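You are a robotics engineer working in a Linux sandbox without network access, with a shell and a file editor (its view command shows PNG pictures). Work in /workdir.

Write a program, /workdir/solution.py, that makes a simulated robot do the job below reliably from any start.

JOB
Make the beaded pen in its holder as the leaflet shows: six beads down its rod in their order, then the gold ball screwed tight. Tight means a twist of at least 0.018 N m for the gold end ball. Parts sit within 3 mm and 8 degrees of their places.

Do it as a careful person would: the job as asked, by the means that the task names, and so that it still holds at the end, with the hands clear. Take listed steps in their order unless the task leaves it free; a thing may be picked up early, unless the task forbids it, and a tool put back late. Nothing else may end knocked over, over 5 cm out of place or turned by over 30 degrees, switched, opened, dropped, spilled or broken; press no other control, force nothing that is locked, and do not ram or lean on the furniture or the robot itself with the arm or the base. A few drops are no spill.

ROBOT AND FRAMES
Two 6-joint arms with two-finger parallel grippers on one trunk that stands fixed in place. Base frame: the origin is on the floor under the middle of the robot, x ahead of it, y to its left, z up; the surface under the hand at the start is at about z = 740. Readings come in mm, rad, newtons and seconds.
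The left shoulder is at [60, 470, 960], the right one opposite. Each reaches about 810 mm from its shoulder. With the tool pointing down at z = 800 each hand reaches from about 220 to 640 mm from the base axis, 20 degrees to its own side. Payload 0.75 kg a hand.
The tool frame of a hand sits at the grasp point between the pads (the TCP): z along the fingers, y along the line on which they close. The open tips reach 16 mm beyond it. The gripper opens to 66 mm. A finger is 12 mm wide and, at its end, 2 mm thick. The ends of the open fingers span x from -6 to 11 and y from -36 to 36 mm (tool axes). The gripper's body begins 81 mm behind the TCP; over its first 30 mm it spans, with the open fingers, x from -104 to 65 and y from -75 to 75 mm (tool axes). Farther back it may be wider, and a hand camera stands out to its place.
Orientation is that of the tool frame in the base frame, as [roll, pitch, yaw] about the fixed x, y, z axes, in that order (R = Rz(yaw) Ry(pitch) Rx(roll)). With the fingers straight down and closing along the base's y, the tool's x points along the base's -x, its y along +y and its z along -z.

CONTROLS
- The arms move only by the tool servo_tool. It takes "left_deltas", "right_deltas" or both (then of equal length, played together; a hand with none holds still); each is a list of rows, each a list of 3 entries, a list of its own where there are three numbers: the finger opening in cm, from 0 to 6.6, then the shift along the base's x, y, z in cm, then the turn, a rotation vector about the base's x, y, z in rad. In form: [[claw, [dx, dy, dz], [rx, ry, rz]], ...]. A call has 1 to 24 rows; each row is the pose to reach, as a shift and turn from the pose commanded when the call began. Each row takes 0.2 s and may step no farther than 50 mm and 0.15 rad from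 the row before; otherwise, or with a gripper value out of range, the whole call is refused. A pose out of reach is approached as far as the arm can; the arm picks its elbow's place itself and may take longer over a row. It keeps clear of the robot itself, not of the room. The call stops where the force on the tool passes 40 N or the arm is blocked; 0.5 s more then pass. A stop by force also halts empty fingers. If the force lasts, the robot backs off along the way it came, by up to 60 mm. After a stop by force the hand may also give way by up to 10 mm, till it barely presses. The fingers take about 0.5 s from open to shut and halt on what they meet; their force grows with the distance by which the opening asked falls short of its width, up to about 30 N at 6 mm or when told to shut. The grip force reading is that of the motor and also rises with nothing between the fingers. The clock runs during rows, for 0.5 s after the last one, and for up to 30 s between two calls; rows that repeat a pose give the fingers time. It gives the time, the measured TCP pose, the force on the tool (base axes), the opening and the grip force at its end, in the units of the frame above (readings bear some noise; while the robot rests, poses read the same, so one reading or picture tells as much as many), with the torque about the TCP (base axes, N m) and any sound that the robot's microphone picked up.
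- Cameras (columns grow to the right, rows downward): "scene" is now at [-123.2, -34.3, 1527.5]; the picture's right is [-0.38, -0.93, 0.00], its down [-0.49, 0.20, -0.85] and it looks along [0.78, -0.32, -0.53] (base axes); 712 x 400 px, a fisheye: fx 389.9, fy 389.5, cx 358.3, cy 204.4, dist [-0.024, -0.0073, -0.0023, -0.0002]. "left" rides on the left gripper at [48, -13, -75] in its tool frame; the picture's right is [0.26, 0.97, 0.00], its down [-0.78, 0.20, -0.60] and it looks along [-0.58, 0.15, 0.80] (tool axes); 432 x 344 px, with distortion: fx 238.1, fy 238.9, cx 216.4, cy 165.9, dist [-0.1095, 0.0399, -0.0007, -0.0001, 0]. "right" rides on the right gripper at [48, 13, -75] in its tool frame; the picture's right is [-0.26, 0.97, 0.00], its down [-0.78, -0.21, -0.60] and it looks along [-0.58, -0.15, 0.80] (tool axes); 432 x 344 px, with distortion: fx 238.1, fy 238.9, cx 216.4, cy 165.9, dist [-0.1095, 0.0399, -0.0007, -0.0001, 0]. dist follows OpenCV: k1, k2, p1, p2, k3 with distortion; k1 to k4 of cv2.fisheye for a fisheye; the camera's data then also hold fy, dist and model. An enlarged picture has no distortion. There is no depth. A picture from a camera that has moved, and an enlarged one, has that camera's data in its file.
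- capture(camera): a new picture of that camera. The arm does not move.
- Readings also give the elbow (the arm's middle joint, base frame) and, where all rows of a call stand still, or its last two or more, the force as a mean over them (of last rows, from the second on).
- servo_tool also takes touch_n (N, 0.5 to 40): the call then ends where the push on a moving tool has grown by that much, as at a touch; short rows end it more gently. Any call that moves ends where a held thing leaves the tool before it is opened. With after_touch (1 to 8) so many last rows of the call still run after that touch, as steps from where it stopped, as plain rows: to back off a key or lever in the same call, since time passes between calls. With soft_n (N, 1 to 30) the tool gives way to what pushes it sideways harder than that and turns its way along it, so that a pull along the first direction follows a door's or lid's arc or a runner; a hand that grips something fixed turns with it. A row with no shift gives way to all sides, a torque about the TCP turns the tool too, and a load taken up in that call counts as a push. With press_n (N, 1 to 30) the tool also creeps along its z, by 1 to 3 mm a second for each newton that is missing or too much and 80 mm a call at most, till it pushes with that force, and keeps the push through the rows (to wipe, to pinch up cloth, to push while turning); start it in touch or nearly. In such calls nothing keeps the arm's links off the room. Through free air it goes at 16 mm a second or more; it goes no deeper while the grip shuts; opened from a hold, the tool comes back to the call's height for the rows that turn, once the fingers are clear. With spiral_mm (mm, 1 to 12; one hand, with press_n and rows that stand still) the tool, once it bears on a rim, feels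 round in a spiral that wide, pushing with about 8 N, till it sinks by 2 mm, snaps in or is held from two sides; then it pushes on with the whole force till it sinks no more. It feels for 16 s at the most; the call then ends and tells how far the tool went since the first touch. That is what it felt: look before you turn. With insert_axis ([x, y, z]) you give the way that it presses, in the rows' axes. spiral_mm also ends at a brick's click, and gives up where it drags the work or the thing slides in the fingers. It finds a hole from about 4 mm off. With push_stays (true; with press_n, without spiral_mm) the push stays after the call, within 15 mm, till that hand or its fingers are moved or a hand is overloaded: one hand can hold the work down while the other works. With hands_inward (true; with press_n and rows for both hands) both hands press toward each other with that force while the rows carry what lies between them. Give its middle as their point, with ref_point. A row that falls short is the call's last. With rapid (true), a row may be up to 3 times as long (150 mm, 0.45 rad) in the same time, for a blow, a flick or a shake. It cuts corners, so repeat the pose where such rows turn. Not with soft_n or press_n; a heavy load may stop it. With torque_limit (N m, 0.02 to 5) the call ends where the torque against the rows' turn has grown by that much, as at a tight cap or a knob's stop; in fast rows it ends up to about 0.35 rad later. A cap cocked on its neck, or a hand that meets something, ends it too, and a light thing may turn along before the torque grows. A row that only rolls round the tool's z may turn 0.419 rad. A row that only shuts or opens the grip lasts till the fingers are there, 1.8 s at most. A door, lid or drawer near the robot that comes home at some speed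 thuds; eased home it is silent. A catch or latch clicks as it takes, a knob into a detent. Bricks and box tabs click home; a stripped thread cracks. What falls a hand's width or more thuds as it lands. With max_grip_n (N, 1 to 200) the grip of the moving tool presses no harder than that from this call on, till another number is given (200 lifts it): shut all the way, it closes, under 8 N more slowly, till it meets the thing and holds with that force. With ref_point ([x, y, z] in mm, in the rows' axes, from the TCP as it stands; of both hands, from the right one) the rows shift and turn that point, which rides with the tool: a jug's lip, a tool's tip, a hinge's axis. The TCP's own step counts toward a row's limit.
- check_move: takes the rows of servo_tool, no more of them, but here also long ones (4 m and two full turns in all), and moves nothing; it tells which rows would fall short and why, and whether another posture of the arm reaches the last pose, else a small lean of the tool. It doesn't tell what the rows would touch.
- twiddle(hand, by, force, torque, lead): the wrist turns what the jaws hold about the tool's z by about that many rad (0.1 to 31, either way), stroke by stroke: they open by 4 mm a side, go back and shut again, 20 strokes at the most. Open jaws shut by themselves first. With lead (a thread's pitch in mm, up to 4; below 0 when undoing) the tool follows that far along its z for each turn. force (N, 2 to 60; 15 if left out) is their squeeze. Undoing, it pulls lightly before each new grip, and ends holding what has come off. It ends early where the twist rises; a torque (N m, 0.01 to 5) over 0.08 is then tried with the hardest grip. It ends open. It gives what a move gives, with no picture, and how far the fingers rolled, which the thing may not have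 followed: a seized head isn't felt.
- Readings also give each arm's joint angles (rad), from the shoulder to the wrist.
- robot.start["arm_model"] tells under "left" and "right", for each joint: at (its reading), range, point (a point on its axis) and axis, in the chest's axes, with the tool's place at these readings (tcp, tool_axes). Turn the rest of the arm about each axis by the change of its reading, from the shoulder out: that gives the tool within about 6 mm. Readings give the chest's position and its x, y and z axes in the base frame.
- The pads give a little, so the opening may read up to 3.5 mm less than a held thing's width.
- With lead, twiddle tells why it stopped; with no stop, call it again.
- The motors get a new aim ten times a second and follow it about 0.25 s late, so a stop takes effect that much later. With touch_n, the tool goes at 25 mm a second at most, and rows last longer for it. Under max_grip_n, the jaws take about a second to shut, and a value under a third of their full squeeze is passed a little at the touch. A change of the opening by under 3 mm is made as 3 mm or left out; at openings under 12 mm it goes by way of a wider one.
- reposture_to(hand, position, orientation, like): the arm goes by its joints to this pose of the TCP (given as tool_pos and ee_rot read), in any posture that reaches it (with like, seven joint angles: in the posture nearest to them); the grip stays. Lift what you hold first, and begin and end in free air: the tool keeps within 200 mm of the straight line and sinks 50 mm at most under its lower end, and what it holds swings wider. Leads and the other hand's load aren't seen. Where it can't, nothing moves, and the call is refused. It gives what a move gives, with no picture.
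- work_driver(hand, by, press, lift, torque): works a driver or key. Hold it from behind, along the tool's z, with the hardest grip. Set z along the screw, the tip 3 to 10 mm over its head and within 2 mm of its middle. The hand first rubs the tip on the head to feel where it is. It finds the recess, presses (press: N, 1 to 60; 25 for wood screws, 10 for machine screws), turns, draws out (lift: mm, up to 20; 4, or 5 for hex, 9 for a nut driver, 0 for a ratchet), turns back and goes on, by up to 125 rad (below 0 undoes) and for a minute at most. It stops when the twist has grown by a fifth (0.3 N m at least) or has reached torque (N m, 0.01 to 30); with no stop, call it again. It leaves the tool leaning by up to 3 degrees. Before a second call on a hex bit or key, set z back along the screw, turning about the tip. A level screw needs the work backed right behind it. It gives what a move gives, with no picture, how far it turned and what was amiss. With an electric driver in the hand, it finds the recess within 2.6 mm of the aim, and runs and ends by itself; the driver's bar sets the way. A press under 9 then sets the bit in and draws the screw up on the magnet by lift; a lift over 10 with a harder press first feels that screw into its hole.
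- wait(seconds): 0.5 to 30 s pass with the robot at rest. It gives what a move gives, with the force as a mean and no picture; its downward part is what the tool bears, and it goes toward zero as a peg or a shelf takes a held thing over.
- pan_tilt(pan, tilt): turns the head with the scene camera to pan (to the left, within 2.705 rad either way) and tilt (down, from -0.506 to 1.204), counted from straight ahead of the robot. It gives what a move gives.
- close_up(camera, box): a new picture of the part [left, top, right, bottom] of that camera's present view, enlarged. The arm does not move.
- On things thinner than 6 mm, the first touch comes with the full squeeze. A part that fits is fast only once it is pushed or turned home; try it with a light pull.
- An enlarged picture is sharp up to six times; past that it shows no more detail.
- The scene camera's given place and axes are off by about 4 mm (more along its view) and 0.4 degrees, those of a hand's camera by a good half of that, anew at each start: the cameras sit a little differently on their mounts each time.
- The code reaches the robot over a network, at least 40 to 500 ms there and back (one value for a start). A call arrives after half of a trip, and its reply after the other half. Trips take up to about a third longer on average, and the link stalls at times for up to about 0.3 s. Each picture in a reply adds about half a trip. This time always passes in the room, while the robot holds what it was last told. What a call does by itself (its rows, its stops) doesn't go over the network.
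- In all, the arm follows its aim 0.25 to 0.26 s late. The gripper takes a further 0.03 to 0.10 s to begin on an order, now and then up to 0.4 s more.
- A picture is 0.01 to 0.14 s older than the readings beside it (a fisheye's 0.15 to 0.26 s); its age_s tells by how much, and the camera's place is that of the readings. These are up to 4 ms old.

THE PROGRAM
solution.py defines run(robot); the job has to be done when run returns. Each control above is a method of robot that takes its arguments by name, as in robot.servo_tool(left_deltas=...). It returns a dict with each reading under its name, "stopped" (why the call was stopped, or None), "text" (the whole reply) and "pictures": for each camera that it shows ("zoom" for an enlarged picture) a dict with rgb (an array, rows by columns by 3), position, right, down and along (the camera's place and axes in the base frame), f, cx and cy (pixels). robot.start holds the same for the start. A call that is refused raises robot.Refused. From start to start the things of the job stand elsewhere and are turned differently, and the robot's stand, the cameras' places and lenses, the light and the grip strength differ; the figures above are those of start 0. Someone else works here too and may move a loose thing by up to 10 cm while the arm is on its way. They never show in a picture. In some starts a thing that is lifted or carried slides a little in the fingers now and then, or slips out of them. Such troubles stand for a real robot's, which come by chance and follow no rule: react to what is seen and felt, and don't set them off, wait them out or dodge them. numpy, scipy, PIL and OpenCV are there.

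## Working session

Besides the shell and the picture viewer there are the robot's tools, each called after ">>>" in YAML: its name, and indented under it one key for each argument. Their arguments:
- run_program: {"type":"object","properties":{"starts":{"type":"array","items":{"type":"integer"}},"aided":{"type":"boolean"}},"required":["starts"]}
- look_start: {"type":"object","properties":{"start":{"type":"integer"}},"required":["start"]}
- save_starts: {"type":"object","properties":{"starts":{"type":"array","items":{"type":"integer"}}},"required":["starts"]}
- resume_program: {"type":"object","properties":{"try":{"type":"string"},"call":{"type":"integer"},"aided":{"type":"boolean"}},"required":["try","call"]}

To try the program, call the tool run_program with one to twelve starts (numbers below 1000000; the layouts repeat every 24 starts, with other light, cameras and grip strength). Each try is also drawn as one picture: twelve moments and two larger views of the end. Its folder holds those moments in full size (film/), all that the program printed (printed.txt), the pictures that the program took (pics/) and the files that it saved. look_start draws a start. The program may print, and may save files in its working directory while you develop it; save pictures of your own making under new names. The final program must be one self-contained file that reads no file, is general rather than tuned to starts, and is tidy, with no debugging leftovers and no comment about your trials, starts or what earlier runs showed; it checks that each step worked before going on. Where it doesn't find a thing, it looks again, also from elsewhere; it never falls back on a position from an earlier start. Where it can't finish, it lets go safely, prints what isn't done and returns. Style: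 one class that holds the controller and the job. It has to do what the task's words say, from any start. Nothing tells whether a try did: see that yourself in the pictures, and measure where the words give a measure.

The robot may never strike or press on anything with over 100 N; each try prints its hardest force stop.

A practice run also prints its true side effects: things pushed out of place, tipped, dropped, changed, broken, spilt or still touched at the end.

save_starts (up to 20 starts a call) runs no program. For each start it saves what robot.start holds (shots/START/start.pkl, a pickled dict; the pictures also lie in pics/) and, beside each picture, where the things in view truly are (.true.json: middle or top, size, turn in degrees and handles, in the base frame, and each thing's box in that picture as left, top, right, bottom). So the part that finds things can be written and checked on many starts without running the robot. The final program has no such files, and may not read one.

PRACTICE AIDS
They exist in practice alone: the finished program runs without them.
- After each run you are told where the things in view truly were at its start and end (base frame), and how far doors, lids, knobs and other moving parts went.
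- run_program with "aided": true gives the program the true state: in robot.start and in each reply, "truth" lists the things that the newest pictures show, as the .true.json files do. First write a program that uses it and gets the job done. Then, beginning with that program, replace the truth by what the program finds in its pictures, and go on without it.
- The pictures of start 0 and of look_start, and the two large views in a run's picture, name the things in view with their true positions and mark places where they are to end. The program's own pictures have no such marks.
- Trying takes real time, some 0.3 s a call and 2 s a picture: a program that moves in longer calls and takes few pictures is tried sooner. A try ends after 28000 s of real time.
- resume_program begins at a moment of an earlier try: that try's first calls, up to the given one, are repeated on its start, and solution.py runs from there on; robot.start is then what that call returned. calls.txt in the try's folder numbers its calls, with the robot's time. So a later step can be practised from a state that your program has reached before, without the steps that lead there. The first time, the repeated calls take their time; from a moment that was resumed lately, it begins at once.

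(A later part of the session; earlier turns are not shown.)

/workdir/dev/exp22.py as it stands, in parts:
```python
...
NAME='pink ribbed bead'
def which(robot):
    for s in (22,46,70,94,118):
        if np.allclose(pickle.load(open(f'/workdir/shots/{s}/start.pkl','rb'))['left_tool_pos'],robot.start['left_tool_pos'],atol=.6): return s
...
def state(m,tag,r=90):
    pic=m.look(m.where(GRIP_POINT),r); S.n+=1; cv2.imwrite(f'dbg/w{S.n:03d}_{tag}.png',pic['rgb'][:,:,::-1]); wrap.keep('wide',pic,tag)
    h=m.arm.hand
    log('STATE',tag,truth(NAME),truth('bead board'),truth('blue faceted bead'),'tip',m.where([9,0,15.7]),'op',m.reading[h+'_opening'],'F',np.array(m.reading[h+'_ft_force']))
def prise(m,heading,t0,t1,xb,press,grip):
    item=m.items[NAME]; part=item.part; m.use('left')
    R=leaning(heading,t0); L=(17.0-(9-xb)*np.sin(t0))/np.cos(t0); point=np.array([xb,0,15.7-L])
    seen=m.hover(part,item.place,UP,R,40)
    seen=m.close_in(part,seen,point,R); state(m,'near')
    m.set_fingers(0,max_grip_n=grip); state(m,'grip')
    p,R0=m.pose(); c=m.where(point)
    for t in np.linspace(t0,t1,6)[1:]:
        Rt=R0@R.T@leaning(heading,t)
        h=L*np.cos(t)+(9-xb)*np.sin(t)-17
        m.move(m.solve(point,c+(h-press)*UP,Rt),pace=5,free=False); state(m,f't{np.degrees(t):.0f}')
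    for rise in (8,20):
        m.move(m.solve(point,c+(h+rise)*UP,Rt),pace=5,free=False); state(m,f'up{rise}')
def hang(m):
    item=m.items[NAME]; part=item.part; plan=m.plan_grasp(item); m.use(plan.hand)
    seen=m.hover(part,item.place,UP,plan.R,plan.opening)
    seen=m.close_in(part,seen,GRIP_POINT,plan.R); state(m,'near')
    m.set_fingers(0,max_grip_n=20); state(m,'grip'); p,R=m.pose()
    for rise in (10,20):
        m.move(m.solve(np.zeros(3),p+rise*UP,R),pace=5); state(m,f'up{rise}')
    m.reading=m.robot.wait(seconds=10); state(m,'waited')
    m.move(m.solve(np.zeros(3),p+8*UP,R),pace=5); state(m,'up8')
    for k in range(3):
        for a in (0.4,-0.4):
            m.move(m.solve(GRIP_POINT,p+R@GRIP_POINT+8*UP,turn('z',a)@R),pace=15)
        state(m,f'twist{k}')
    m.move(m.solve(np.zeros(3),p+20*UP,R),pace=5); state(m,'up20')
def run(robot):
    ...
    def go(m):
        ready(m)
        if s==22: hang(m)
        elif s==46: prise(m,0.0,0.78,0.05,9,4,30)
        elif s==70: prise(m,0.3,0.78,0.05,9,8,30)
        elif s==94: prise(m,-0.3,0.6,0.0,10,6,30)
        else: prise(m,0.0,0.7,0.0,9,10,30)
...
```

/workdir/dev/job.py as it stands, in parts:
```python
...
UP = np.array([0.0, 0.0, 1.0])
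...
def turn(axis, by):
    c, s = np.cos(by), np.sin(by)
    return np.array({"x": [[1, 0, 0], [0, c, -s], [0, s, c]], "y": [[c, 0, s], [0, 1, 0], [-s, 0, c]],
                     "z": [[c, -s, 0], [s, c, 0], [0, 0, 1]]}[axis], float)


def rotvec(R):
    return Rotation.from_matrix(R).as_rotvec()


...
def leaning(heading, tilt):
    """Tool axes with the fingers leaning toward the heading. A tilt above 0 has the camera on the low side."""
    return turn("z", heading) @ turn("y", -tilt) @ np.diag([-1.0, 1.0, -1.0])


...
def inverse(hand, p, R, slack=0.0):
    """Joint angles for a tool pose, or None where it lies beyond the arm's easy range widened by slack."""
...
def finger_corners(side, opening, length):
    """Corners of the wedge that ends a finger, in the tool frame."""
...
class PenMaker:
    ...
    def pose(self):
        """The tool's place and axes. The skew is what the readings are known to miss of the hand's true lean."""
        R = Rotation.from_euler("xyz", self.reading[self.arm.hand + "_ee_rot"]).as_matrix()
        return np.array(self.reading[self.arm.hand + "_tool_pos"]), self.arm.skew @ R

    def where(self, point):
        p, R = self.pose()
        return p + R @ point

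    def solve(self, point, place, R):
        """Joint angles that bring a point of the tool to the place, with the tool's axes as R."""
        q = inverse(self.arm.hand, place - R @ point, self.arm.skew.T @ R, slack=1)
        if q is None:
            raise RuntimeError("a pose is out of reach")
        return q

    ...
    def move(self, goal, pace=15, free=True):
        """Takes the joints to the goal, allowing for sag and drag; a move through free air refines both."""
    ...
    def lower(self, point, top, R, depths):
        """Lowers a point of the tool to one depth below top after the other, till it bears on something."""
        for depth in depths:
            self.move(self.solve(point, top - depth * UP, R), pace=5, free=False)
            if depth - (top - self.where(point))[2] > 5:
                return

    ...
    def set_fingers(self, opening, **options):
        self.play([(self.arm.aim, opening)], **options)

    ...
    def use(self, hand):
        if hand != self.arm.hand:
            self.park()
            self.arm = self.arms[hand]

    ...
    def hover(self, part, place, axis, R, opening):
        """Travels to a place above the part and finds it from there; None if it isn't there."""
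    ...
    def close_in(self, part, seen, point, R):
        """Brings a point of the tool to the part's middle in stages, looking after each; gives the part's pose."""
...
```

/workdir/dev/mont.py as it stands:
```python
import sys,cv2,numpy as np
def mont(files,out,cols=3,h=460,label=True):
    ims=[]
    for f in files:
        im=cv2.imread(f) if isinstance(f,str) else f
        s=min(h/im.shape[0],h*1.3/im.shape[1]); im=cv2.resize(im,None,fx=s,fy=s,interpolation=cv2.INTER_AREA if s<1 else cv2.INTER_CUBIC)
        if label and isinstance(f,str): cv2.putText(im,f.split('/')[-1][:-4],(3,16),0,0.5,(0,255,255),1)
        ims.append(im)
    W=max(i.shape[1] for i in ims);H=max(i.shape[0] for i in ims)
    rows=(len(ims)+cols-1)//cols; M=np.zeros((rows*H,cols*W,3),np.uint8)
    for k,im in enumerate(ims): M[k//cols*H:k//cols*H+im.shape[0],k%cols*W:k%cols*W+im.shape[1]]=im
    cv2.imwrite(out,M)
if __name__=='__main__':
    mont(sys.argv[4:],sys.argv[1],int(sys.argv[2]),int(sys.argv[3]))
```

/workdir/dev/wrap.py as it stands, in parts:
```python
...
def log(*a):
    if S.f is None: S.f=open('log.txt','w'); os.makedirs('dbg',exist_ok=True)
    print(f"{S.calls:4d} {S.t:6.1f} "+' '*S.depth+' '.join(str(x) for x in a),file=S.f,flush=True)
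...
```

```bash
cd /workdir && for s in 22 46 70 94 118; do echo == $s; grep -h "STATE\|STOPP" runs/036_start$s/log.txt | sed 's/  */ /g; s/\.0//g' | cut -c1-190; done; cd runs/036_start46/dbg && python3 /workdir/dev/mont.py /tmp/m.png 5 300 w*.png
```

```text
== 22
 27 35.6 STATE near pink@27:[495, 113, 770] t0 y137 bead@27:[444, -238, 752] t0 y-104 blue@27:[534, 198, 765] t0 y-79 tip [490.9 112.9 757.2] op 38 F [-4.9 3.6 2.1]
 29 38.2 STATE grip pink@29:[497, 112, 770] t0 y137 bead@29:[444, -238, 752] t0 y-104 blue@29:[535, 198, 766] t0 y-78 tip [491.6 111.8 757.6] op 22.1 F [-1.6 1.7 1.2]
 31 40.4 STATE up10 pink@31:[493, 113, 771] t1 y138 bead@31:[444, -238, 752] t0 y-104 blue@31:[531, 199, 766] t1 y-76 tip [488.9 112.9 758.7] op 22.1 F [5.5 -2 -3.2]
 33 43 STATE up20 pink@33:[493, 114, 784] t1 y137 bead@33:[444, -238, 752] t0 y-104 blue@33:[530, 201, 770] t5 y-75 tip [488.4 113.6 771.2] op 22.1 F [0.8 -1.5 -3.4]
 35 54.2 STATE waited pink@35:[495, 114, 787] t1 y137 bead@35:[444, -238, 752] t0 y-104 blue@35:[532, 200, 772] t7 y-70 tip [489.9 113.1 774.9] op 22.1 F [2.4 -1.3 -3.3]
 37 56.4 STATE up8 pink@37:[499, 111, 781] t1 y137 bead@37:[444, -238, 752] t0 y-104 blue@37:[537, 197, 770] t5 y-70 tip [494.2 109.8 769] op 22.1 F [-1.1 -0.8 0.9]
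 40 61.2 STATE twist0 pink@40:[494, 111, 778] t1 y114 bead@40:[444, -238, 752] t0 y-104 blue@40:[563, 175, 769] t4 y-94 tip [491.2 109.8 765.4] op 22.1 F [-8.8 3.2 1.5]
 43 66.5 STATE twist1 pink@43:[494, 111, 778] t1 y114 bead@43:[444, -238, 752] t0 y-104 blue@43:[563, 176, 768] t3 y-92 tip [491.4 110.2 765] op 22.1 F [-5.1 2.2 0.5]
 46 71.6 STATE twist2 pink@46:[494, 111, 779] t1 y114 bead@46:[444, -238, 752] t0 y-104 blue@46:[563, 176, 769] t4 y-92 tip [491.2 110.2 766.3] op 22.1 F [-8 4.5 -0.5]
 48 74.4 STATE up20 pink@48:[495, 112, 789] t1 y138 bead@48:[444, -238, 752] t0 y-104 blue@48:[532, 199, 772] t8 y-67 tip [490.9 111.5 777] op 22.1 F [6.3 -4.6 -4.1]
== 46
 26 35.5 STATE near pink@26:[495, 114, 769] t2 y136 bead@26:[444, -238, 752] t0 y-104 blue@26:[534, 198, 765] t0 y-79 tip [505.3 98.1 755.7] op 40 F [-1.5 0.8 3.3]
 28 37.9 STATE grip pink@28:[496, 113, 769] t4 y127 bead@28:[444, -238, 752] t0 y-104 blue@28:[534, 196, 765] t0 y-78 tip [505.9 99 755.4] op 18.7 F [-1.8 1.5 3.3]
 30 40.1 STATE t36 pink@30:[497, 113, 770] t1 y121 bead@30:[444, -238, 752] t0 y-104 blue@30:[535, 197, 765] t0 y-79 tip [507.4 101.4 755.4] op 18.4 F [-4.6 5.5 7.3]
 32 42.3 STATE t28 pink@32:[498, 115, 770] t3 y119 bead@32:[444, -238, 752] t0 y-104 blue@32:[538, 198, 765] t0 y-81 tip [507 105.1 755.3] op 18.4 F [-1.5 4.2 2.6]
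 34 45 STATE t20 pink@34:[497, 115, 771] t4 y119 bead@34:[444, -238, 752] t0 y-104 blue@34:[538, 198, 765] t0 y-81 tip [505.1 107.1 754.3] op 18.4 F [-3.2 5.6 4.6]
 36 47.7 STATE t11 pink@36:[494, 114, 771] t6 y118 bead@36:[444, -238, 752] t0 y-104 blue@36:[536, 196, 765] t0 y-82 tip [500.3 107.8 753.3] op 18.5 F [-3.1 4.5 2.5]
 38 50.4 STATE t3 pink@38:[493, 113, 772] t6 y118 bead@38:[444, -238, 752] t0 y-104 blue@38:[535, 195, 765] t0 y-82 tip [496.4 108.7 752.3] op 18.5 F [-5.3 6.2 2.6]
 40 53.5 STATE up8 pink@40:[486, 108, 775] t6 y118 bead@40:[444, -238, 752] t0 y-104 blue@40:[536, 187, 767] t1 y-87 tip [488.9 103.4 755.1] op 18.5 F [4.5 -3.1 -3]
 42 56.5 STATE up20 pink@42:[485, 109, 786] t6 y117 bead@42:[444, -238, 752] t0 y-104 blue@42:[538, 187, 771] t5 y-87 tip [488.8 104.7 766.2] op 18.5 F [7 -5.5 -3.3]
== 70
 26 31.2 STATE near pink@26:[495, 114, 770] t2 y136 bead@26:[444, -238, 752] t0 y-104 blue@26:[534, 198, 765] t0 y-79 tip [507.4 104.9 756.2] op 39.9 F [0.9 -0.5 3.4]
 28 33 STATE grip pink@28:[495, 113, 769] t3 y137 bead@28:[444, -238, 752] t0 y-104 blue@28:[534, 198, 765] t0 y-78 tip [507.4 105.3 756.1] op 18.2 F [0.1 1.6 5.1]
 30 34.9 STATE t36 pink@30:[496, 113, 770] t0 y135 bead@30:[444, -238, 752] t0 y-104 blue@30:[534, 198, 765] t0 y-78 tip [508 106 755.8] op 18.2 F [-7.8 6.2 14.4]
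 32 36.9 STATE t28 pink@32:[499, 110, 770] t3 y128 bead@32:[444, -238, 752] t0 y-104 blue@32:[535, 196, 765] t0 y-77 tip [510.1 103.8 755.5] op 18.2 F [-6.7 7.9 9.6]
 34 39.1 STATE t20 pink@34:[498, 110, 771] t5 y127 bead@34:[444, -238, 752] t0 y-104 blue@34:[534, 196, 765] t0 y-78 tip [507.8 105.3 754.4] op 17.8 F [-1.9 3.3 5.8]
 36 41.3 STATE t11 pink@36:[496, 110, 771] t6 y127 bead@36:[444, -238, 752] t0 y-104 blue@36:[534, 196, 765] t0 y-79 tip [504.1 106.6 753.4] op 18.2 F [-1.8 5.9 5.2]
 37 43.9 STOPPED stopped in row 6 (left hand): the held thing left the tool [0.7, -1.2, 0.5] [-04, 06, -03] 0
== 94
 30 30.6 STATE near pink@30:[496, 115, 769] t5 y127 bead@30:[444, -238, 752] t0 y-104 blue@30:[534, 198, 765] t0 y-79 tip [502.4 99.1 755.4] op 40 F [5.9 -2.6 -0.1]
 32 32 STATE grip pink@32:[495, 115, 769] t5 y129 bead@32:[444, -238, 752] t0 y-104 blue@32:[528, 200, 765] t0 y-76 tip [501.3 99 755.2] op 19.5 F [3.4 -2.9 0.4]
 34 33.7 STATE t28 pink@34:[494, 112, 770] t2 y135 bead@34:[444, -238, 752] t0 y-104 blue@34:[520, 200, 765] t0 y-70 tip [502 97.8 754.4] op 18.6 F [-2.6 3.5 5.4]
 36 35.3 STATE t21 pink@36:[495, 111, 771] t1 y135 bead@36:[444, -238, 752] t0 y-104 blue@36:[520, 199, 766] t1 y-70 tip [502.3 98.8 754.9] op 18.5 F [-0.5 2.6 4.3]
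 38 36.9 STATE t14 pink@38:[494, 111, 772] t3 y135 bead@38:[444, -238, 752] t0 y-104 blue@38:[518, 200, 766] t1 y-70 tip [499.8 100.3 754.2] op 18.3 F [-2 2.3 4.2]
 40 38.6 STATE t7 pink@40:[491, 111, 771] t4 y135 bead@40:[444, -238, 752] t0 y-104 blue@40:[517, 199, 765] t0 y-70 tip [496.5 102 752.8] op 18.3 F [-2.4 3.7 4.1]
 42 40.2 STATE t0 pink@42:[491, 111, 773] t7 y134 bead@42:[444, -238, 752] t0 y-104 blue@42:[517, 200, 766] t1 y-71 tip [495.8 103.5 753.9] op 18.3 F [-3.2 3.8 5]
 44 42.3 STATE up8 pink@44:[478, 112, 773] t4 y118 bead@44:[444, -238, 752] t0 y-104 blue@44:[528, 190, 766] t1 y-86 tip [486.9 103.9 753.3] op 12.7 F [5.2 -4.4 -3.3]
 46 44.7 STATE up20 pink@46:[477, 112, 784] t5 y116 bead@46:[444, -238, 752] t0 y-104 blue@46:[529, 190, 770] t5 y-87 tip [485.6 104.8 763.8] op 12.6 F [-0.2 -0.7 -3.9]
== 118
 30 38.2 STATE near pink@30:[496, 116, 769] t6 y127 bead@30:[444, -238, 752] t0 y-104 blue@30:[534, 198, 765] t0 y-79 tip [504.1 102 755.5] op 40 F [-2.1 2.2 2.4]
 32 40.5 STATE grip pink@32:[495, 114, 769] t7 y122 bead@32:[444, -238, 752] t0 y-104 blue@32:[539, 193, 766] t0 y-83 tip [503.9 102 755.5] op 18.7 F [-1.6 3.3 3.3]
 34 42.8 STATE t32 pink@34:[496, 113, 769] t6 y119 bead@34:[444, -238, 752] t0 y-104 blue@34:[540, 191, 765] t0 y-84 tip [504.7 102.1 755.1] op 18.7 F [-9.7 8.5 11.4]
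 36 45.3 STATE t24 pink@36:[497, 113, 770] t4 y117 bead@36:[444, -238, 752] t0 y-104 blue@36:[540, 191, 765] t0 y-84 tip [504.5 103.3 754.7] op 18.7 F [-5.9 7.1 9.7]
 38 47.9 STATE t16 pink@38:[497, 112, 770] t4 y118 bead@38:[444, -238, 752] t0 y-104 blue@38:[540, 191, 765] t0 y-84 tip [503.3 104.7 753.9] op 18.7 F [-4.1 6.1 9.5]
 40 50.3 STATE t8 pink@40:[497, 112, 771] t5 y117 bead@40:[444, -238, 752] t0 y-104 blue@40:[540, 191, 765] t0 y-84 tip [501.9 106 753] op 18.7 F [-3.5 4.8 7.9]
 42 53 STATE t0 pink@42:[496, 112, 771] t5 y117 bead@42:[444, -238, 752] t0 y-104 blue@42:[540, 191, 765] t0 y-84 tip [499.4 107.2 752.2] op 18.7 F [-2.4 4.7 6.3]
 44 56.1 STATE up8 pink@44:[485, 107, 774] t1 y116 bead@44:[444, -238, 752] t0 y-104 blue@44:[536, 182, 767] t1 y-88 tip [487.7 102.7 754.7] op 18.7 F [6.7 -5.6 -4.3]
 46 59.1 STATE up20 pink@46:[483, 108, 785] t1 y117 bead@46:[444, -238, 752] t0 y-104 blue@46:[535, 183, 770] t5 y-88 tip [485.7 103.9 765.2] op 18.4 F [7.3 -5.3 -3.7]
```

View /tmp/m.png

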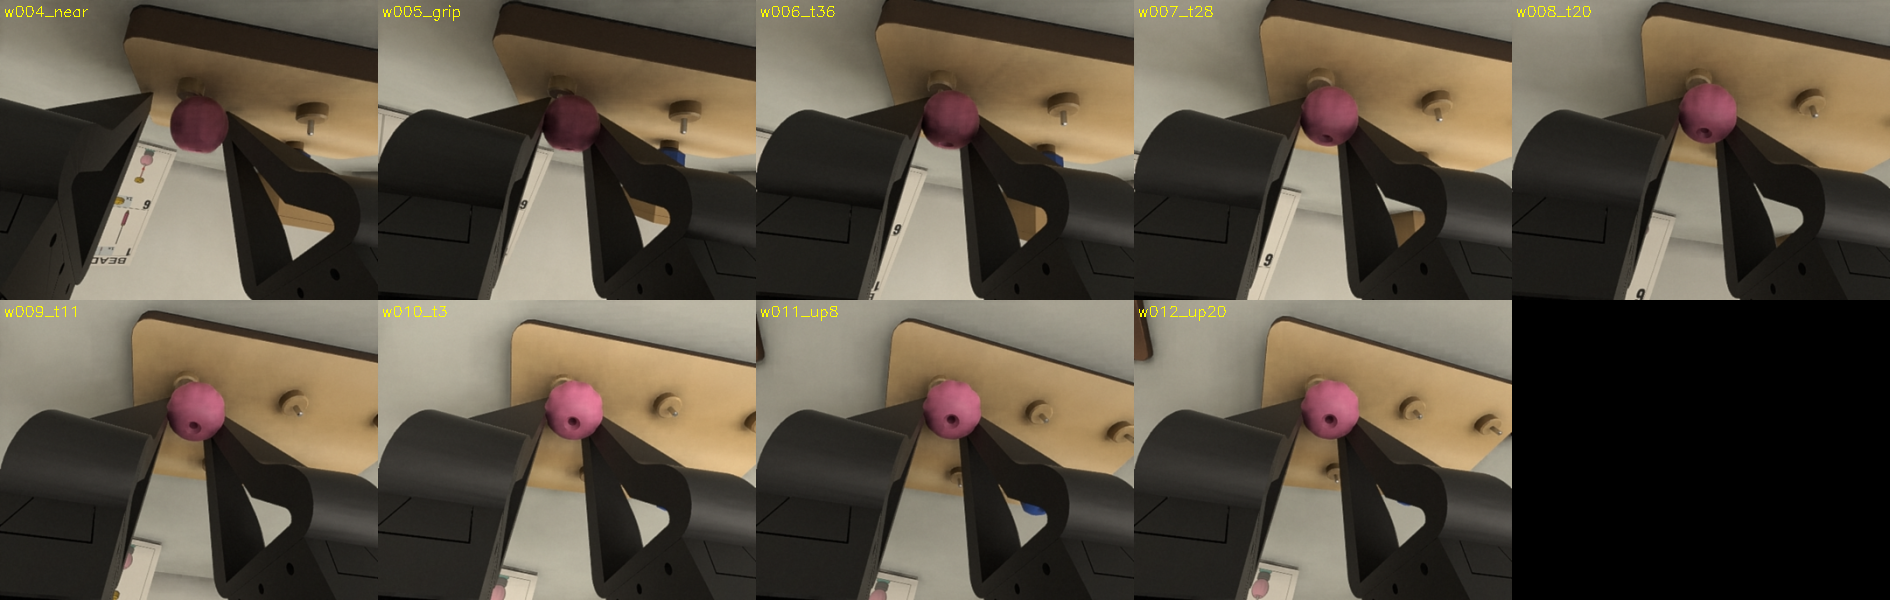

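>>> save_starts:
  starts: [142,166,190]

```text
shots/142: start.pkl, pics/000_scene.true.json, pics/000_right.true.json, pics/000_left.true.json
shots/166: start.pkl, pics/000_scene.true.json, pics/000_right.true.json, pics/000_left.true.json
shots/190: start.pkl, pics/000_scene.true.json, pics/000_right.true.json, pics/000_left.true.json
```

```bash
cd /workdir && python3 - <<'E'
s=open('dev/exp22.py').read()
a=s.index('def prise'); b=s.index('def hang')
s=s[:a]+'''def lowest(R,op):
    return min((finger_corners(sd,op,0)@R[2]).min() for sd in (-1,1))
def lever(m,R0,R1,xb,press,grip,n=5):
    item=m.items[NAME]; part=item.part; m.use('left')
    zb=(lowest(R0,22)+16-R0[2,0]*xb)/R0[2,2]; point=np.array([xb,0,zb]); log('point',point)
    seen=m.hover(part,item.place,UP,R0,38)
    seen=m.close_in(part,seen,point,R0); state(m,'near')
    R=m.pose()[1]; m.lower(point,m.where(point),R,(3,6,9)); state(m,'down')
    m.set_fingers(0,max_grip_n=grip); state(m,'grip')
    c=m.where(point); R=m.pose()[1]; height=lambda R:R[2]@point-lowest(R,20)
    for k in np.linspace(0,1,n+1)[1:]:
        Rt=Rotation.from_rotvec(k*rotvec(R1@R0.T)).as_matrix()@R; h=height(Rt)-height(R)
        m.move(m.solve(point,c+(h-press)*UP,Rt),pace=5,free=False); state(m,f'k{k:.1f}h{h:.0f}')
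    for rise in (10,22):
        m.move(m.solve(point,c+(h+rise)*UP,Rt),pace=5,free=False); state(m,f'up{rise}')
def pitch(m,heading,t0,t1,xb,press): lever(m,leaning(heading,t0),leaning(heading,t1),xb,press,30)
def roll(m,heading,t1,press,sgn=1): lever(m,leaning(heading,0)@turn('z',sgn*np.pi/2),leaning(heading,t1)@turn('z',sgn*np.pi/2),3.5,press,30)
'''+s[b:]
s=s.replace('(22,46,70,94,118):','(22,46,70,94,118,142,166,190):')
a=s.index('        if s==22'); b=s.index('    wrap.go')
s=s[:a]+'''        {22:lambda:pitch(m,0,.8,-.1,11,5),46:lambda:pitch(m,0.2,.8,0,9,5),70:lambda:pitch(m,0.1,.85,0,12,7),94:lambda:pitch(m,0,.74,-.15,7,5),
         118:lambda:roll(m,-1.5,.8,5),142:lambda:roll(m,0.1,.8,5),166:lambda:roll(m,-.7,.55,5),190:lambda:roll(m,-1.5,.8,9,-1)}[s]()
'''+s[b:]
open('dev/exp22.py','w').write(s)
E
python3 - <<'E'
import sys; sys.path.insert(0,'/workdir/dev')
from job import *
f=lambda R:None if (q:=inverse('left',np.array([495,113,770.])-R@[9,0,-9],R,1)) is None else q.round(2).tolist()
for h,a,b in ((0,.8,-.1),(.2,.8,0),(.1,.85,0),(0,.74,-.15)): print(f(leaning(h,a)),f(leaning(h,b)))
for h,t,s in ((-1.5,.8,1),(.1,.8,1),(-.7,.55,1),(-1.5,.8,-1)): print([f(leaning(h,x)@turn('z',s*np.pi/2)) for x in (0,t)])
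E
```

```text
[0.86, 0.81, 1.55, -1.29, 0.6, 1.92] [0.66, 1.11, 0.73, 0.06, 1.38, 0.64]
[0.89, 0.87, 1.43, -1.13, 0.78, 1.92] [0.67, 1.02, 0.9, -0.0, 1.22, 0.87]
[0.89, 0.84, 1.51, -1.3, 0.71, 2.01] [0.68, 1.03, 0.9, -0.0, 1.22, 0.78]
[0.85, 0.81, 1.53, -1.15, 0.59, 1.78] [0.65, 1.17, 0.62, 0.09, 1.47, 0.63]
[[0.7, 0.97, 1.01, -0.0, 1.16, -2.37], [0.49, 0.83, 1.54, 1.23, 0.7, 2.73]]
[[0.7, 1.03, 0.9, -0.0, 1.22, -0.77], [0.9, 0.86, 1.47, -1.2, 0.71, 0.35]]
[[0.7, 1.0, 0.96, -0.0, 1.19, -1.57], [0.7, 0.74, 1.59, -0.01, 0.25, -1.56]]
[[0.68, 1.03, 0.89, -0.0, 1.22, 0.75], [0.47, 0.87, 1.45, 1.18, 0.73, -0.35]]
```

```bash
cd /workdir && sed -i 's/118:lambda:roll(m,-1.5,.8,5)/118:lambda:roll(m,-1.5,.8,4,-1)/' dev/exp22.py && cat > dev/st.sh <<'E'
for d in $(ls -d /workdir/runs/$1_*); do echo == $d; grep -h "STATE\|STOPP\|point" $d/log.txt | sed -E 's/  +/ /g; s/\.0([] ,])/\1/g; s/bead@[0-9]+:\[444[^y]*y-104 //; s/@[0-9]+://g; s/STATE //' | cut -c1-170; done
E
```

```text
(no output)
```

>>> run_program:
  starts: [22,46,70,94,118,142,166,190]
  aided: true

```text
start 22: the program ran to its end; ended at 51 s after 41 calls; force stops 0; side effects: pen board left is still touched; picture: runs/038_start22/film.png
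truly, at the start (base frame, mm): teal faceted bead middle [400.0, 269.0, 747.0], turned 72.0 degrees; black flat bead middle [478.0, -219.0, 763.0], turned -104.0 degrees; pink ribbed bead middle [495.0, 113.0, 770.0], turned 137.0 degrees; yellow flat bead middle [430.0, -179.0, 763.0], turned -104.0 degrees; purple round bead middle [480.0, 255.0, 748.0], turned -12.0 degrees; gold end ball middle [513.0, -80.0, 748.0], turned -61.0 degrees; red round bead middle [404.0, -284.0, 766.0], turned -104.0 degrees; green ribbed bead middle [465.0, -271.0, 769.0], turned -104.0 degrees; bead board middle [444.0, -238.0, 752.0], turned -104.0 degrees; pink pen blank middle [475.0, -40.0, 829.0], turned -90.0 degrees; brown supply box middle [560.0, -540.0, 767.0], turned -94.0 degrees; bead board middle [512.0, 166.0, 752.0], turned -79.0 degrees; blue faceted bead middle [534.0, 198.0, 765.0], turned -79.0 degrees
truly, at the end (base frame, mm): teal faceted bead middle [400.0, 269.0, 747.0], turned 72.0 degrees; pink ribbed bead middle [485.0, 110.0, 773.0], turned 132.0 degrees; yellow flat bead middle [430.0, -179.0, 763.0], turned -104.0 degrees; purple round bead middle [480.0, 255.0, 748.0], turned -12.0 degrees; bead board middle [504.0, 162.0, 752.0], turned -81.0 degrees; blue faceted bead middle [528.0, 193.0, 765.0], turned -79.0 degrees; pink pen blank middle [475.0, -40.0, 829.0], turned -90.0 degrees; leaflet middle [816.0, -68.0, 873.0], turned -102.0 degrees; white supply box middle [550.0, 460.0, 767.0], turned -87.0 degrees; bead board middle [444.0, -238.0, 752.0], turned -104.0 degrees; green ribbed bead middle [465.0, -271.0, 769.0], turned -104.0 degrees; brown supply box middle [560.0, -540.0, 767.0], turned -94.0 degrees
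free=False); state(m,f'k{k:.1f}h{h:.0f}')
    ~~~~~~^^^^^^^^^^^^^^^^^^^^^^^^^^^^^^^^^^^^^^^^^^^^^^^^^^^^
  File "/workdir/dev/wrap.py", line 80, in w
    try: r=fn(self,*a,**k)
           ~~^^^^^^^^^^^^^
  File "/workdir/dev/job.py", line 733, in move
    self.play(steps + steps[-1:])
    ~~~~~~~~~^^^^^^^^^^^^^^^^^^^^
  File "/workdir/dev/job.py", line 715, in play
    raise RuntimeError(f"the {arm.hand} arm stopped short: {self.reading['stopped']}")
RuntimeError: the left arm stopped short: stopped in row 7 (left hand): the held thing left the tool; the commanded pose is now the measured one

calls 41 t 51 cpu 9

start 46: the program ran to its end; ended at 62 s after 46 calls; force stops 0; side effects: pen board left is still touched; pen bead pink is still touched; picture: runs/038_start46/film.png
truly, at the start (base frame, mm): white round bead middle [584.0, -184.0, 749.0], turned 129.0 degrees; teal faceted bead middle [400.0, 269.0, 747.0], turned 72.0 degrees; black flat bead middle [478.0, -219.0, 763.0], turned -104.0 degrees; pink ribbed bead middle [495.0, 113.0, 770.0], turned 137.0 degrees; yellow flat bead middle [430.0, -179.0, 763.0], turned -104.0 degrees; pink pen blank middle [475.0, -40.0, 829.0], turned -90.0 degrees; bead board middle [512.0, 166.0, 752.0], turned -79.0 degrees; red round bead middle [404.0, -284.0, 766.0], turned -104.0 degrees; blue faceted bead middle [534.0, 198.0, 765.0], turned -79.0 degrees; green ribbed bead middle [465.0, -271.0, 769.0], turned -104.0 degrees; bead board middle [444.0, -238.0, 752.0], turned -104.0 degrees
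truly, at the end (base frame, mm): teal faceted bead middle [400.0, 269.0, 747.0], turned 72.0 degrees; black flat bead middle [478.0, -219.0, 763.0], turned -104.0 degrees; pink ribbed bead middle [490.0, 103.0, 791.0], turned 126.0 degrees; yellow flat bead middle [430.0, -179.0, 763.0], turned -104.0 degrees; purple round bead middle [480.0, 255.0, 748.0], turned -12.0 degrees; bead board middle [505.0, 152.0, 764.0], turned -78.0 degrees; blue faceted bead middle [527.0, 186.0, 773.0], turned -76.0 degrees; pink pen blank middle [475.0, -40.0, 829.0], turned -90.0 degrees; bead board middle [444.0, -238.0, 752.0], turned -104.0 degrees; leaflet middle [816.0, -68.0, 873.0], turned -102.0 degrees; white supply box middle [550.0, 460.0, 767.0], turned -87.0 degrees; brown supply box middle [560.0, -540.0, 767.0], turned -94.0 degrees
calls 46 t 61 cpu 9

start 70: the program ran to its end; ended at 40 s after 34 calls; force stops 0; side effects: none; picture: runs/038_start70/film.png
truly, at the start (base frame, mm): white round bead middle [584.0, -184.0, 749.0], turned 129.0 degrees; teal faceted bead middle [400.0, 269.0, 747.0], turned 72.0 degrees; black flat bead middle [478.0, -219.0, 763.0], turned -104.0 degrees; pink ribbed bead middle [495.0, 113.0, 770.0], turned 137.0 degrees; yellow flat bead middle [430.0, -179.0, 763.0], turned -104.0 degrees; pink pen blank middle [475.0, -40.0, 829.0], turned -90.0 degrees; bead board middle [512.0, 166.0, 752.0], turned -79.0 degrees; blue faceted bead middle [534.0, 198.0, 765.0], turned -79.0 degrees; red round bead middle [404.0, -284.0, 766.0], turned -104.0 degrees; green ribbed bead middle [465.0, -271.0, 769.0], turned -104.0 degrees; bead board middle [444.0, -238.0, 752.0], turned -104.0 degrees
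truly, at the end (base frame, mm): teal faceted bead middle [400.0, 269.0, 747.0], turned 72.0 degrees; pink ribbed bead middle [489.0, 109.0, 770.0], turned 126.0 degrees; yellow flat bead middle [430.0, -179.0, 763.0], turned -104.0 degrees; bead board middle [506.0, 160.0, 752.0], turned -80.0 degrees; blue faceted bead middle [514.0, 180.0, 762.0], turned -91.0 degrees; leaflet middle [816.0, -68.0, 873.0], turned -102.0 degrees; white supply box middle [550.0, 460.0, 767.0], turned -87.0 degrees; bead board middle [444.0, -238.0, 752.0], turned -104.0 degrees; brown supply box middle [560.0, -540.0, 767.0], turned -94.0 degrees
free=False); state(m,f'k{k:.1f}h{h:.0f}')
    ~~~~~~^^^^^^^^^^^^^^^^^^^^^^^^^^^^^^^^^^^^^^^^^^^^^^^^^^^^
  File "/workdir/dev/wrap.py", line 80, in w
    try: r=fn(self,*a,**k)
           ~~^^^^^^^^^^^^^
  File "/workdir/dev/job.py", line 733, in move
    self.play(steps + steps[-1:])
    ~~~~~~~~~^^^^^^^^^^^^^^^^^^^^
  File "/workdir/dev/job.py", line 715, in play
    raise RuntimeError(f"the {arm.hand} arm stopped short: {self.reading['stopped']}")
RuntimeError: the left arm stopped short: stopped in row 5 (left hand): the held thing left the tool; the commanded pose is now the measured one

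calls 34 t 40 cpu 9

start 94: the program ran to its end; ended at 47 s after 46 calls; force stops 0; side effects: pen bead pink is still touched; picture: runs/038_start94/film.png
truly, at the start (base frame, mm): teal faceted bead middle [400.0, 269.0, 747.0], turned 73.0 degrees; pink ribbed bead middle [495.0, 113.0, 770.0], turned 137.0 degrees; yellow flat bead middle [431.0, -179.0, 763.0], turned -104.0 degrees; pink pen blank middle [475.0, -40.0, 829.0], turned -90.0 degrees; bead board middle [512.0, 166.0, 752.0], turned -79.0 degrees; blue faceted bead middle [534.0, 198.0, 765.0], turned -79.0 degrees; red round bead middle [404.0, -284.0, 766.0], turned -104.0 degrees; green ribbed bead middle [465.0, -271.0, 769.0], turned -104.0 degrees; bead board middle [444.0, -238.0, 752.0], turned -104.0 degrees; brown supply box middle [560.0, -540.0, 767.0], turned -94.0 degrees
truly, at the end (base frame, mm): teal faceted bead middle [400.0, 269.0, 747.0], turned 73.0 degrees; pink ribbed bead middle [488.0, 108.0, 792.0], turned 115.0 degrees; yellow flat bead middle [431.0, -179.0, 763.0], turned -104.0 degrees; bead board middle [502.0, 158.0, 766.0], turned -82.0 degrees; blue faceted bead middle [528.0, 189.0, 772.0], turned -81.0 degrees; bead board middle [444.0, -238.0, 752.0], turned -104.0 degrees; leaflet middle [816.0, -68.0, 873.0], turned -102.0 degrees; white supply box middle [550.0, 460.0, 767.0], turned -87.0 degrees; brown supply box middle [560.0, -540.0, 767.0], turned -94.0 degrees
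calls 46 t 46 cpu 9

start 118: the program ran to its end; ended at 34 s after 23 calls; force stops 0; side effects: none; picture: runs/038_start118/film.png
truly, at the start (base frame, mm): white round bead middle [584.0, -184.0, 749.0], turned 129.0 degrees; teal faceted bead middle [400.0, 269.0, 747.0], turned 72.0 degrees; black flat bead middle [478.0, -219.0, 763.0], turned -104.0 degrees; pink ribbed bead middle [495.0, 113.0, 770.0], turned 137.0 degrees; yellow flat bead middle [430.0, -179.0, 763.0], turned -104.0 degrees; gold end ball middle [513.0, -80.0, 748.0], turned -61.0 degrees; pink pen blank middle [475.0, -40.0, 829.0], turned -90.0 degrees; red round bead middle [404.0, -284.0, 766.0], turned -104.0 degrees; green ribbed bead middle [465.0, -271.0, 769.0], turned -104.0 degrees; bead board middle [444.0, -238.0, 752.0], turned -104.0 degrees; bead board middle [512.0, 166.0, 752.0], turned -79.0 degrees; blue faceted bead middle [534.0, 198.0, 765.0], turned -79.0 degrees
truly, at the end (base frame, mm): teal faceted bead middle [400.0, 269.0, 747.0], turned 72.0 degrees; pink ribbed bead middle [495.0, 113.0, 770.0], turned 137.0 degrees; yellow flat bead middle [430.0, -179.0, 763.0], turned -104.0 degrees; gold end ball middle [513.0, -80.0, 748.0], turned -61.0 degrees; bead board middle [512.0, 166.0, 752.0], turned -79.0 degrees; blue faceted bead middle [534.0, 198.0, 765.0], turned -79.0 degrees; pink pen blank middle [475.0, -40.0, 829.0], turned -90.0 degrees; white supply box middle [550.0, 460.0, 767.0], turned -87.0 degrees; leaflet middle [816.0, -68.0, 873.0], turned -102.0 degrees; bead board middle [444.0, -238.0, 752.0], turned -104.0 degrees; green ribbed bead middle [465.0, -271.0, 769.0], turned -104.0 degrees; brown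 supply box middle [560.0, -540.0, 767.0], turned -94.0 degrees
                ~~~~~^^^^^^^^^^^^^^^^^^^^^^^^^^^^^^^^^^^^^^^^^^^^^^^^^^^^^^^^^^^^^^^^^^^^^^^^^^^^^^^^^^^^^^^^^^^^^^^^^^^
  File "/workdir/dev/exp22.py", line 23, in lever
    seen=m.close_in(part,seen,point,R0); state(m,'near')
  File "/workdir/dev/wrap.py", line 80, in w
    try: r=fn(self,*a,**k)
           ~~^^^^^^^^^^^^^
  File "/workdir/dev/job.py", line 1012, in close_in
    seen = self.follow(part, seen, 5 + rise / 4)
  File "/workdir/dev/job.py", line 1001, in follow
    raise RuntimeError("the part is no longer where it was seen")
RuntimeError: the part is no longer where it was seen

calls 23 t 34 cpu 10

start 142: the program ran to its end; ended at 54 s after 45 calls; force stops 0; side effects: pen board left tipped; pen board left is still touched; pen bead pink is still touched; picture: runs/038_start142/film.png
truly, at the start (base frame, mm): white round bead middle [584.0, -184.0, 749.0], turned 129.0 degrees; teal faceted bead middle [400.0, 269.0, 747.0], turned 72.0 degrees; black flat bead middle [478.0, -219.0, 763.0], turned -104.0 degrees; pink ribbed bead middle [495.0, 113.0, 770.0], turned 137.0 degrees; yellow flat bead middle [430.0, -179.0, 763.0], turned -104.0 degrees; pink pen blank middle [475.0, -40.0, 829.0], turned -90.0 degrees; bead board middle [512.0, 166.0, 752.0], turned -79.0 degrees; blue faceted bead middle [534.0, 198.0, 765.0], turned -79.0 degrees; red round bead middle [404.0, -284.0, 766.0], turned -104.0 degrees; green ribbed bead middle [465.0, -271.0, 769.0], turned -104.0 degrees; bead board middle [444.0, -238.0, 752.0], turned -104.0 degrees
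truly, at the end (base frame, mm): white round bead middle [584.0, -184.0, 749.0], turned 129.0 degrees; teal faceted bead middle [400.0, 269.0, 747.0], turned 72.0 degrees; pink ribbed bead middle [497.0, 125.0, 785.0], turned 118.0 degrees; yellow flat bead middle [430.0, -179.0, 763.0], turned -104.0 degrees; bead board middle [525.0, 176.0, 785.0], turned -85.0 degrees; blue faceted bead middle [536.0, 205.0, 812.0], turned -89.0 degrees; white supply box middle [550.0, 460.0, 767.0], turned -87.0 degrees; leaflet middle [816.0, -68.0, 873.0], turned -102.0 degrees; bead board middle [444.0, -238.0, 752.0], turned -104.0 degrees; brown supply box middle [560.0, -540.0, 767.0], turned -94.0 degrees
calls 45 t 53 cpu 11

start 166: the program ran to its end; ended at 54 s after 46 calls; force stops 0; side effects: pen bead pink is still touched; picture: runs/038_start166/film.png
truly, at the start (base frame, mm): white round bead middle [584.0, -184.0, 749.0], turned 129.0 degrees; teal faceted bead middle [400.0, 269.0, 747.0], turned 72.0 degrees; black flat bead middle [478.0, -219.0, 763.0], turned -104.0 degrees; pink ribbed bead middle [495.0, 113.0, 770.0], turned 137.0 degrees; yellow flat bead middle [430.0, -179.0, 763.0], turned -104.0 degrees; pink pen blank middle [475.0, -40.0, 829.0], turned -90.0 degrees; red round bead middle [404.0, -284.0, 766.0], turned -104.0 degrees; green ribbed bead middle [465.0, -271.0, 769.0], turned -104.0 degrees; bead board middle [512.0, 166.0, 752.0], turned -79.0 degrees; blue faceted bead middle [534.0, 198.0, 765.0], turned -79.0 degrees; bead board middle [444.0, -238.0, 752.0], turned -104.0 degrees
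truly, at the end (base frame, mm): teal faceted bead middle [400.0, 269.0, 747.0], turned 72.0 degrees; black flat bead middle [478.0, -219.0, 763.0], turned -104.0 degrees; pink ribbed bead middle [500.0, 119.0, 785.0], turned 123.0 degrees; yellow flat bead middle [430.0, -179.0, 763.0], turned -104.0 degrees; bead board middle [528.0, 163.0, 760.0], turned -91.0 degrees; blue faceted bead middle [556.0, 191.0, 771.0], turned -90.0 degrees; pink pen blank middle [475.0, -40.0, 829.0], turned -90.0 degrees; white supply box middle [550.0, 460.0, 767.0], turned -87.0 degrees; bead board middle [444.0, -238.0, 752.0], turned -104.0 degrees; leaflet middle [816.0, -68.0, 873.0], turned -102.0 degrees; red round bead middle [404.0, -284.0, 766.0], turned -104.0 degrees; brown supply box middle [560.0, -540.0, 767.0], turned -94.0 degrees
calls 46 t 53 cpu 8

start 190: the program ran to its end; ended at 68 s after 47 calls; force stops 0; side effects: pen bead pink is still touched; picture: runs/038_start190/film.png
truly, at the start (base frame, mm): white round bead middle [584.0, -184.0, 749.0], turned 129.0 degrees; teal faceted bead middle [400.0, 269.0, 747.0], turned 72.0 degrees; black flat bead middle [478.0, -219.0, 763.0], turned -104.0 degrees; pink ribbed bead middle [495.0, 113.0, 770.0], turned 137.0 degrees; yellow flat bead middle [430.0, -179.0, 763.0], turned -104.0 degrees; pink pen blank middle [475.0, -40.0, 829.0], turned -90.0 degrees; bead board middle [512.0, 166.0, 752.0], turned -79.0 degrees; red round bead middle [404.0, -284.0, 766.0], turned -104.0 degrees; blue faceted bead middle [534.0, 198.0, 765.0], turned -79.0 degrees; green ribbed bead middle [465.0, -271.0, 769.0], turned -104.0 degrees; bead board middle [444.0, -238.0, 752.0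], turned -104.0 degrees
truly, at the end (base frame, mm): white round bead middle [584.0, -184.0, 749.0], turned 129.0 degrees; teal faceted bead middle [400.0, 269.0, 747.0], turned 72.0 degrees; black flat bead middle [478.0, -219.0, 763.0], turned -104.0 degrees; pink ribbed bead middle [504.0, 109.0, 789.0], turned 117.0 degrees; yellow flat bead middle [430.0, -179.0, 763.0], turned -104.0 degrees; gold end ball middle [513.0, -80.0, 748.0], turned -61.0 degrees; bead board middle [529.0, 152.0, 764.0], turned -91.0 degrees; blue faceted bead middle [558.0, 181.0, 773.0], turned -90.0 degrees; white supply box middle [550.0, 460.0, 767.0], turned -87.0 degrees; leaflet middle [816.0, -68.0, 873.0], turned -102.0 degrees; bead board middle [444.0, -238.0, 752.0], turned -104.0 degrees; brown supply box middle [560.0, -540.0, 767.0], turned -94.0 degrees
calls 47 t 68 cpu 11
```

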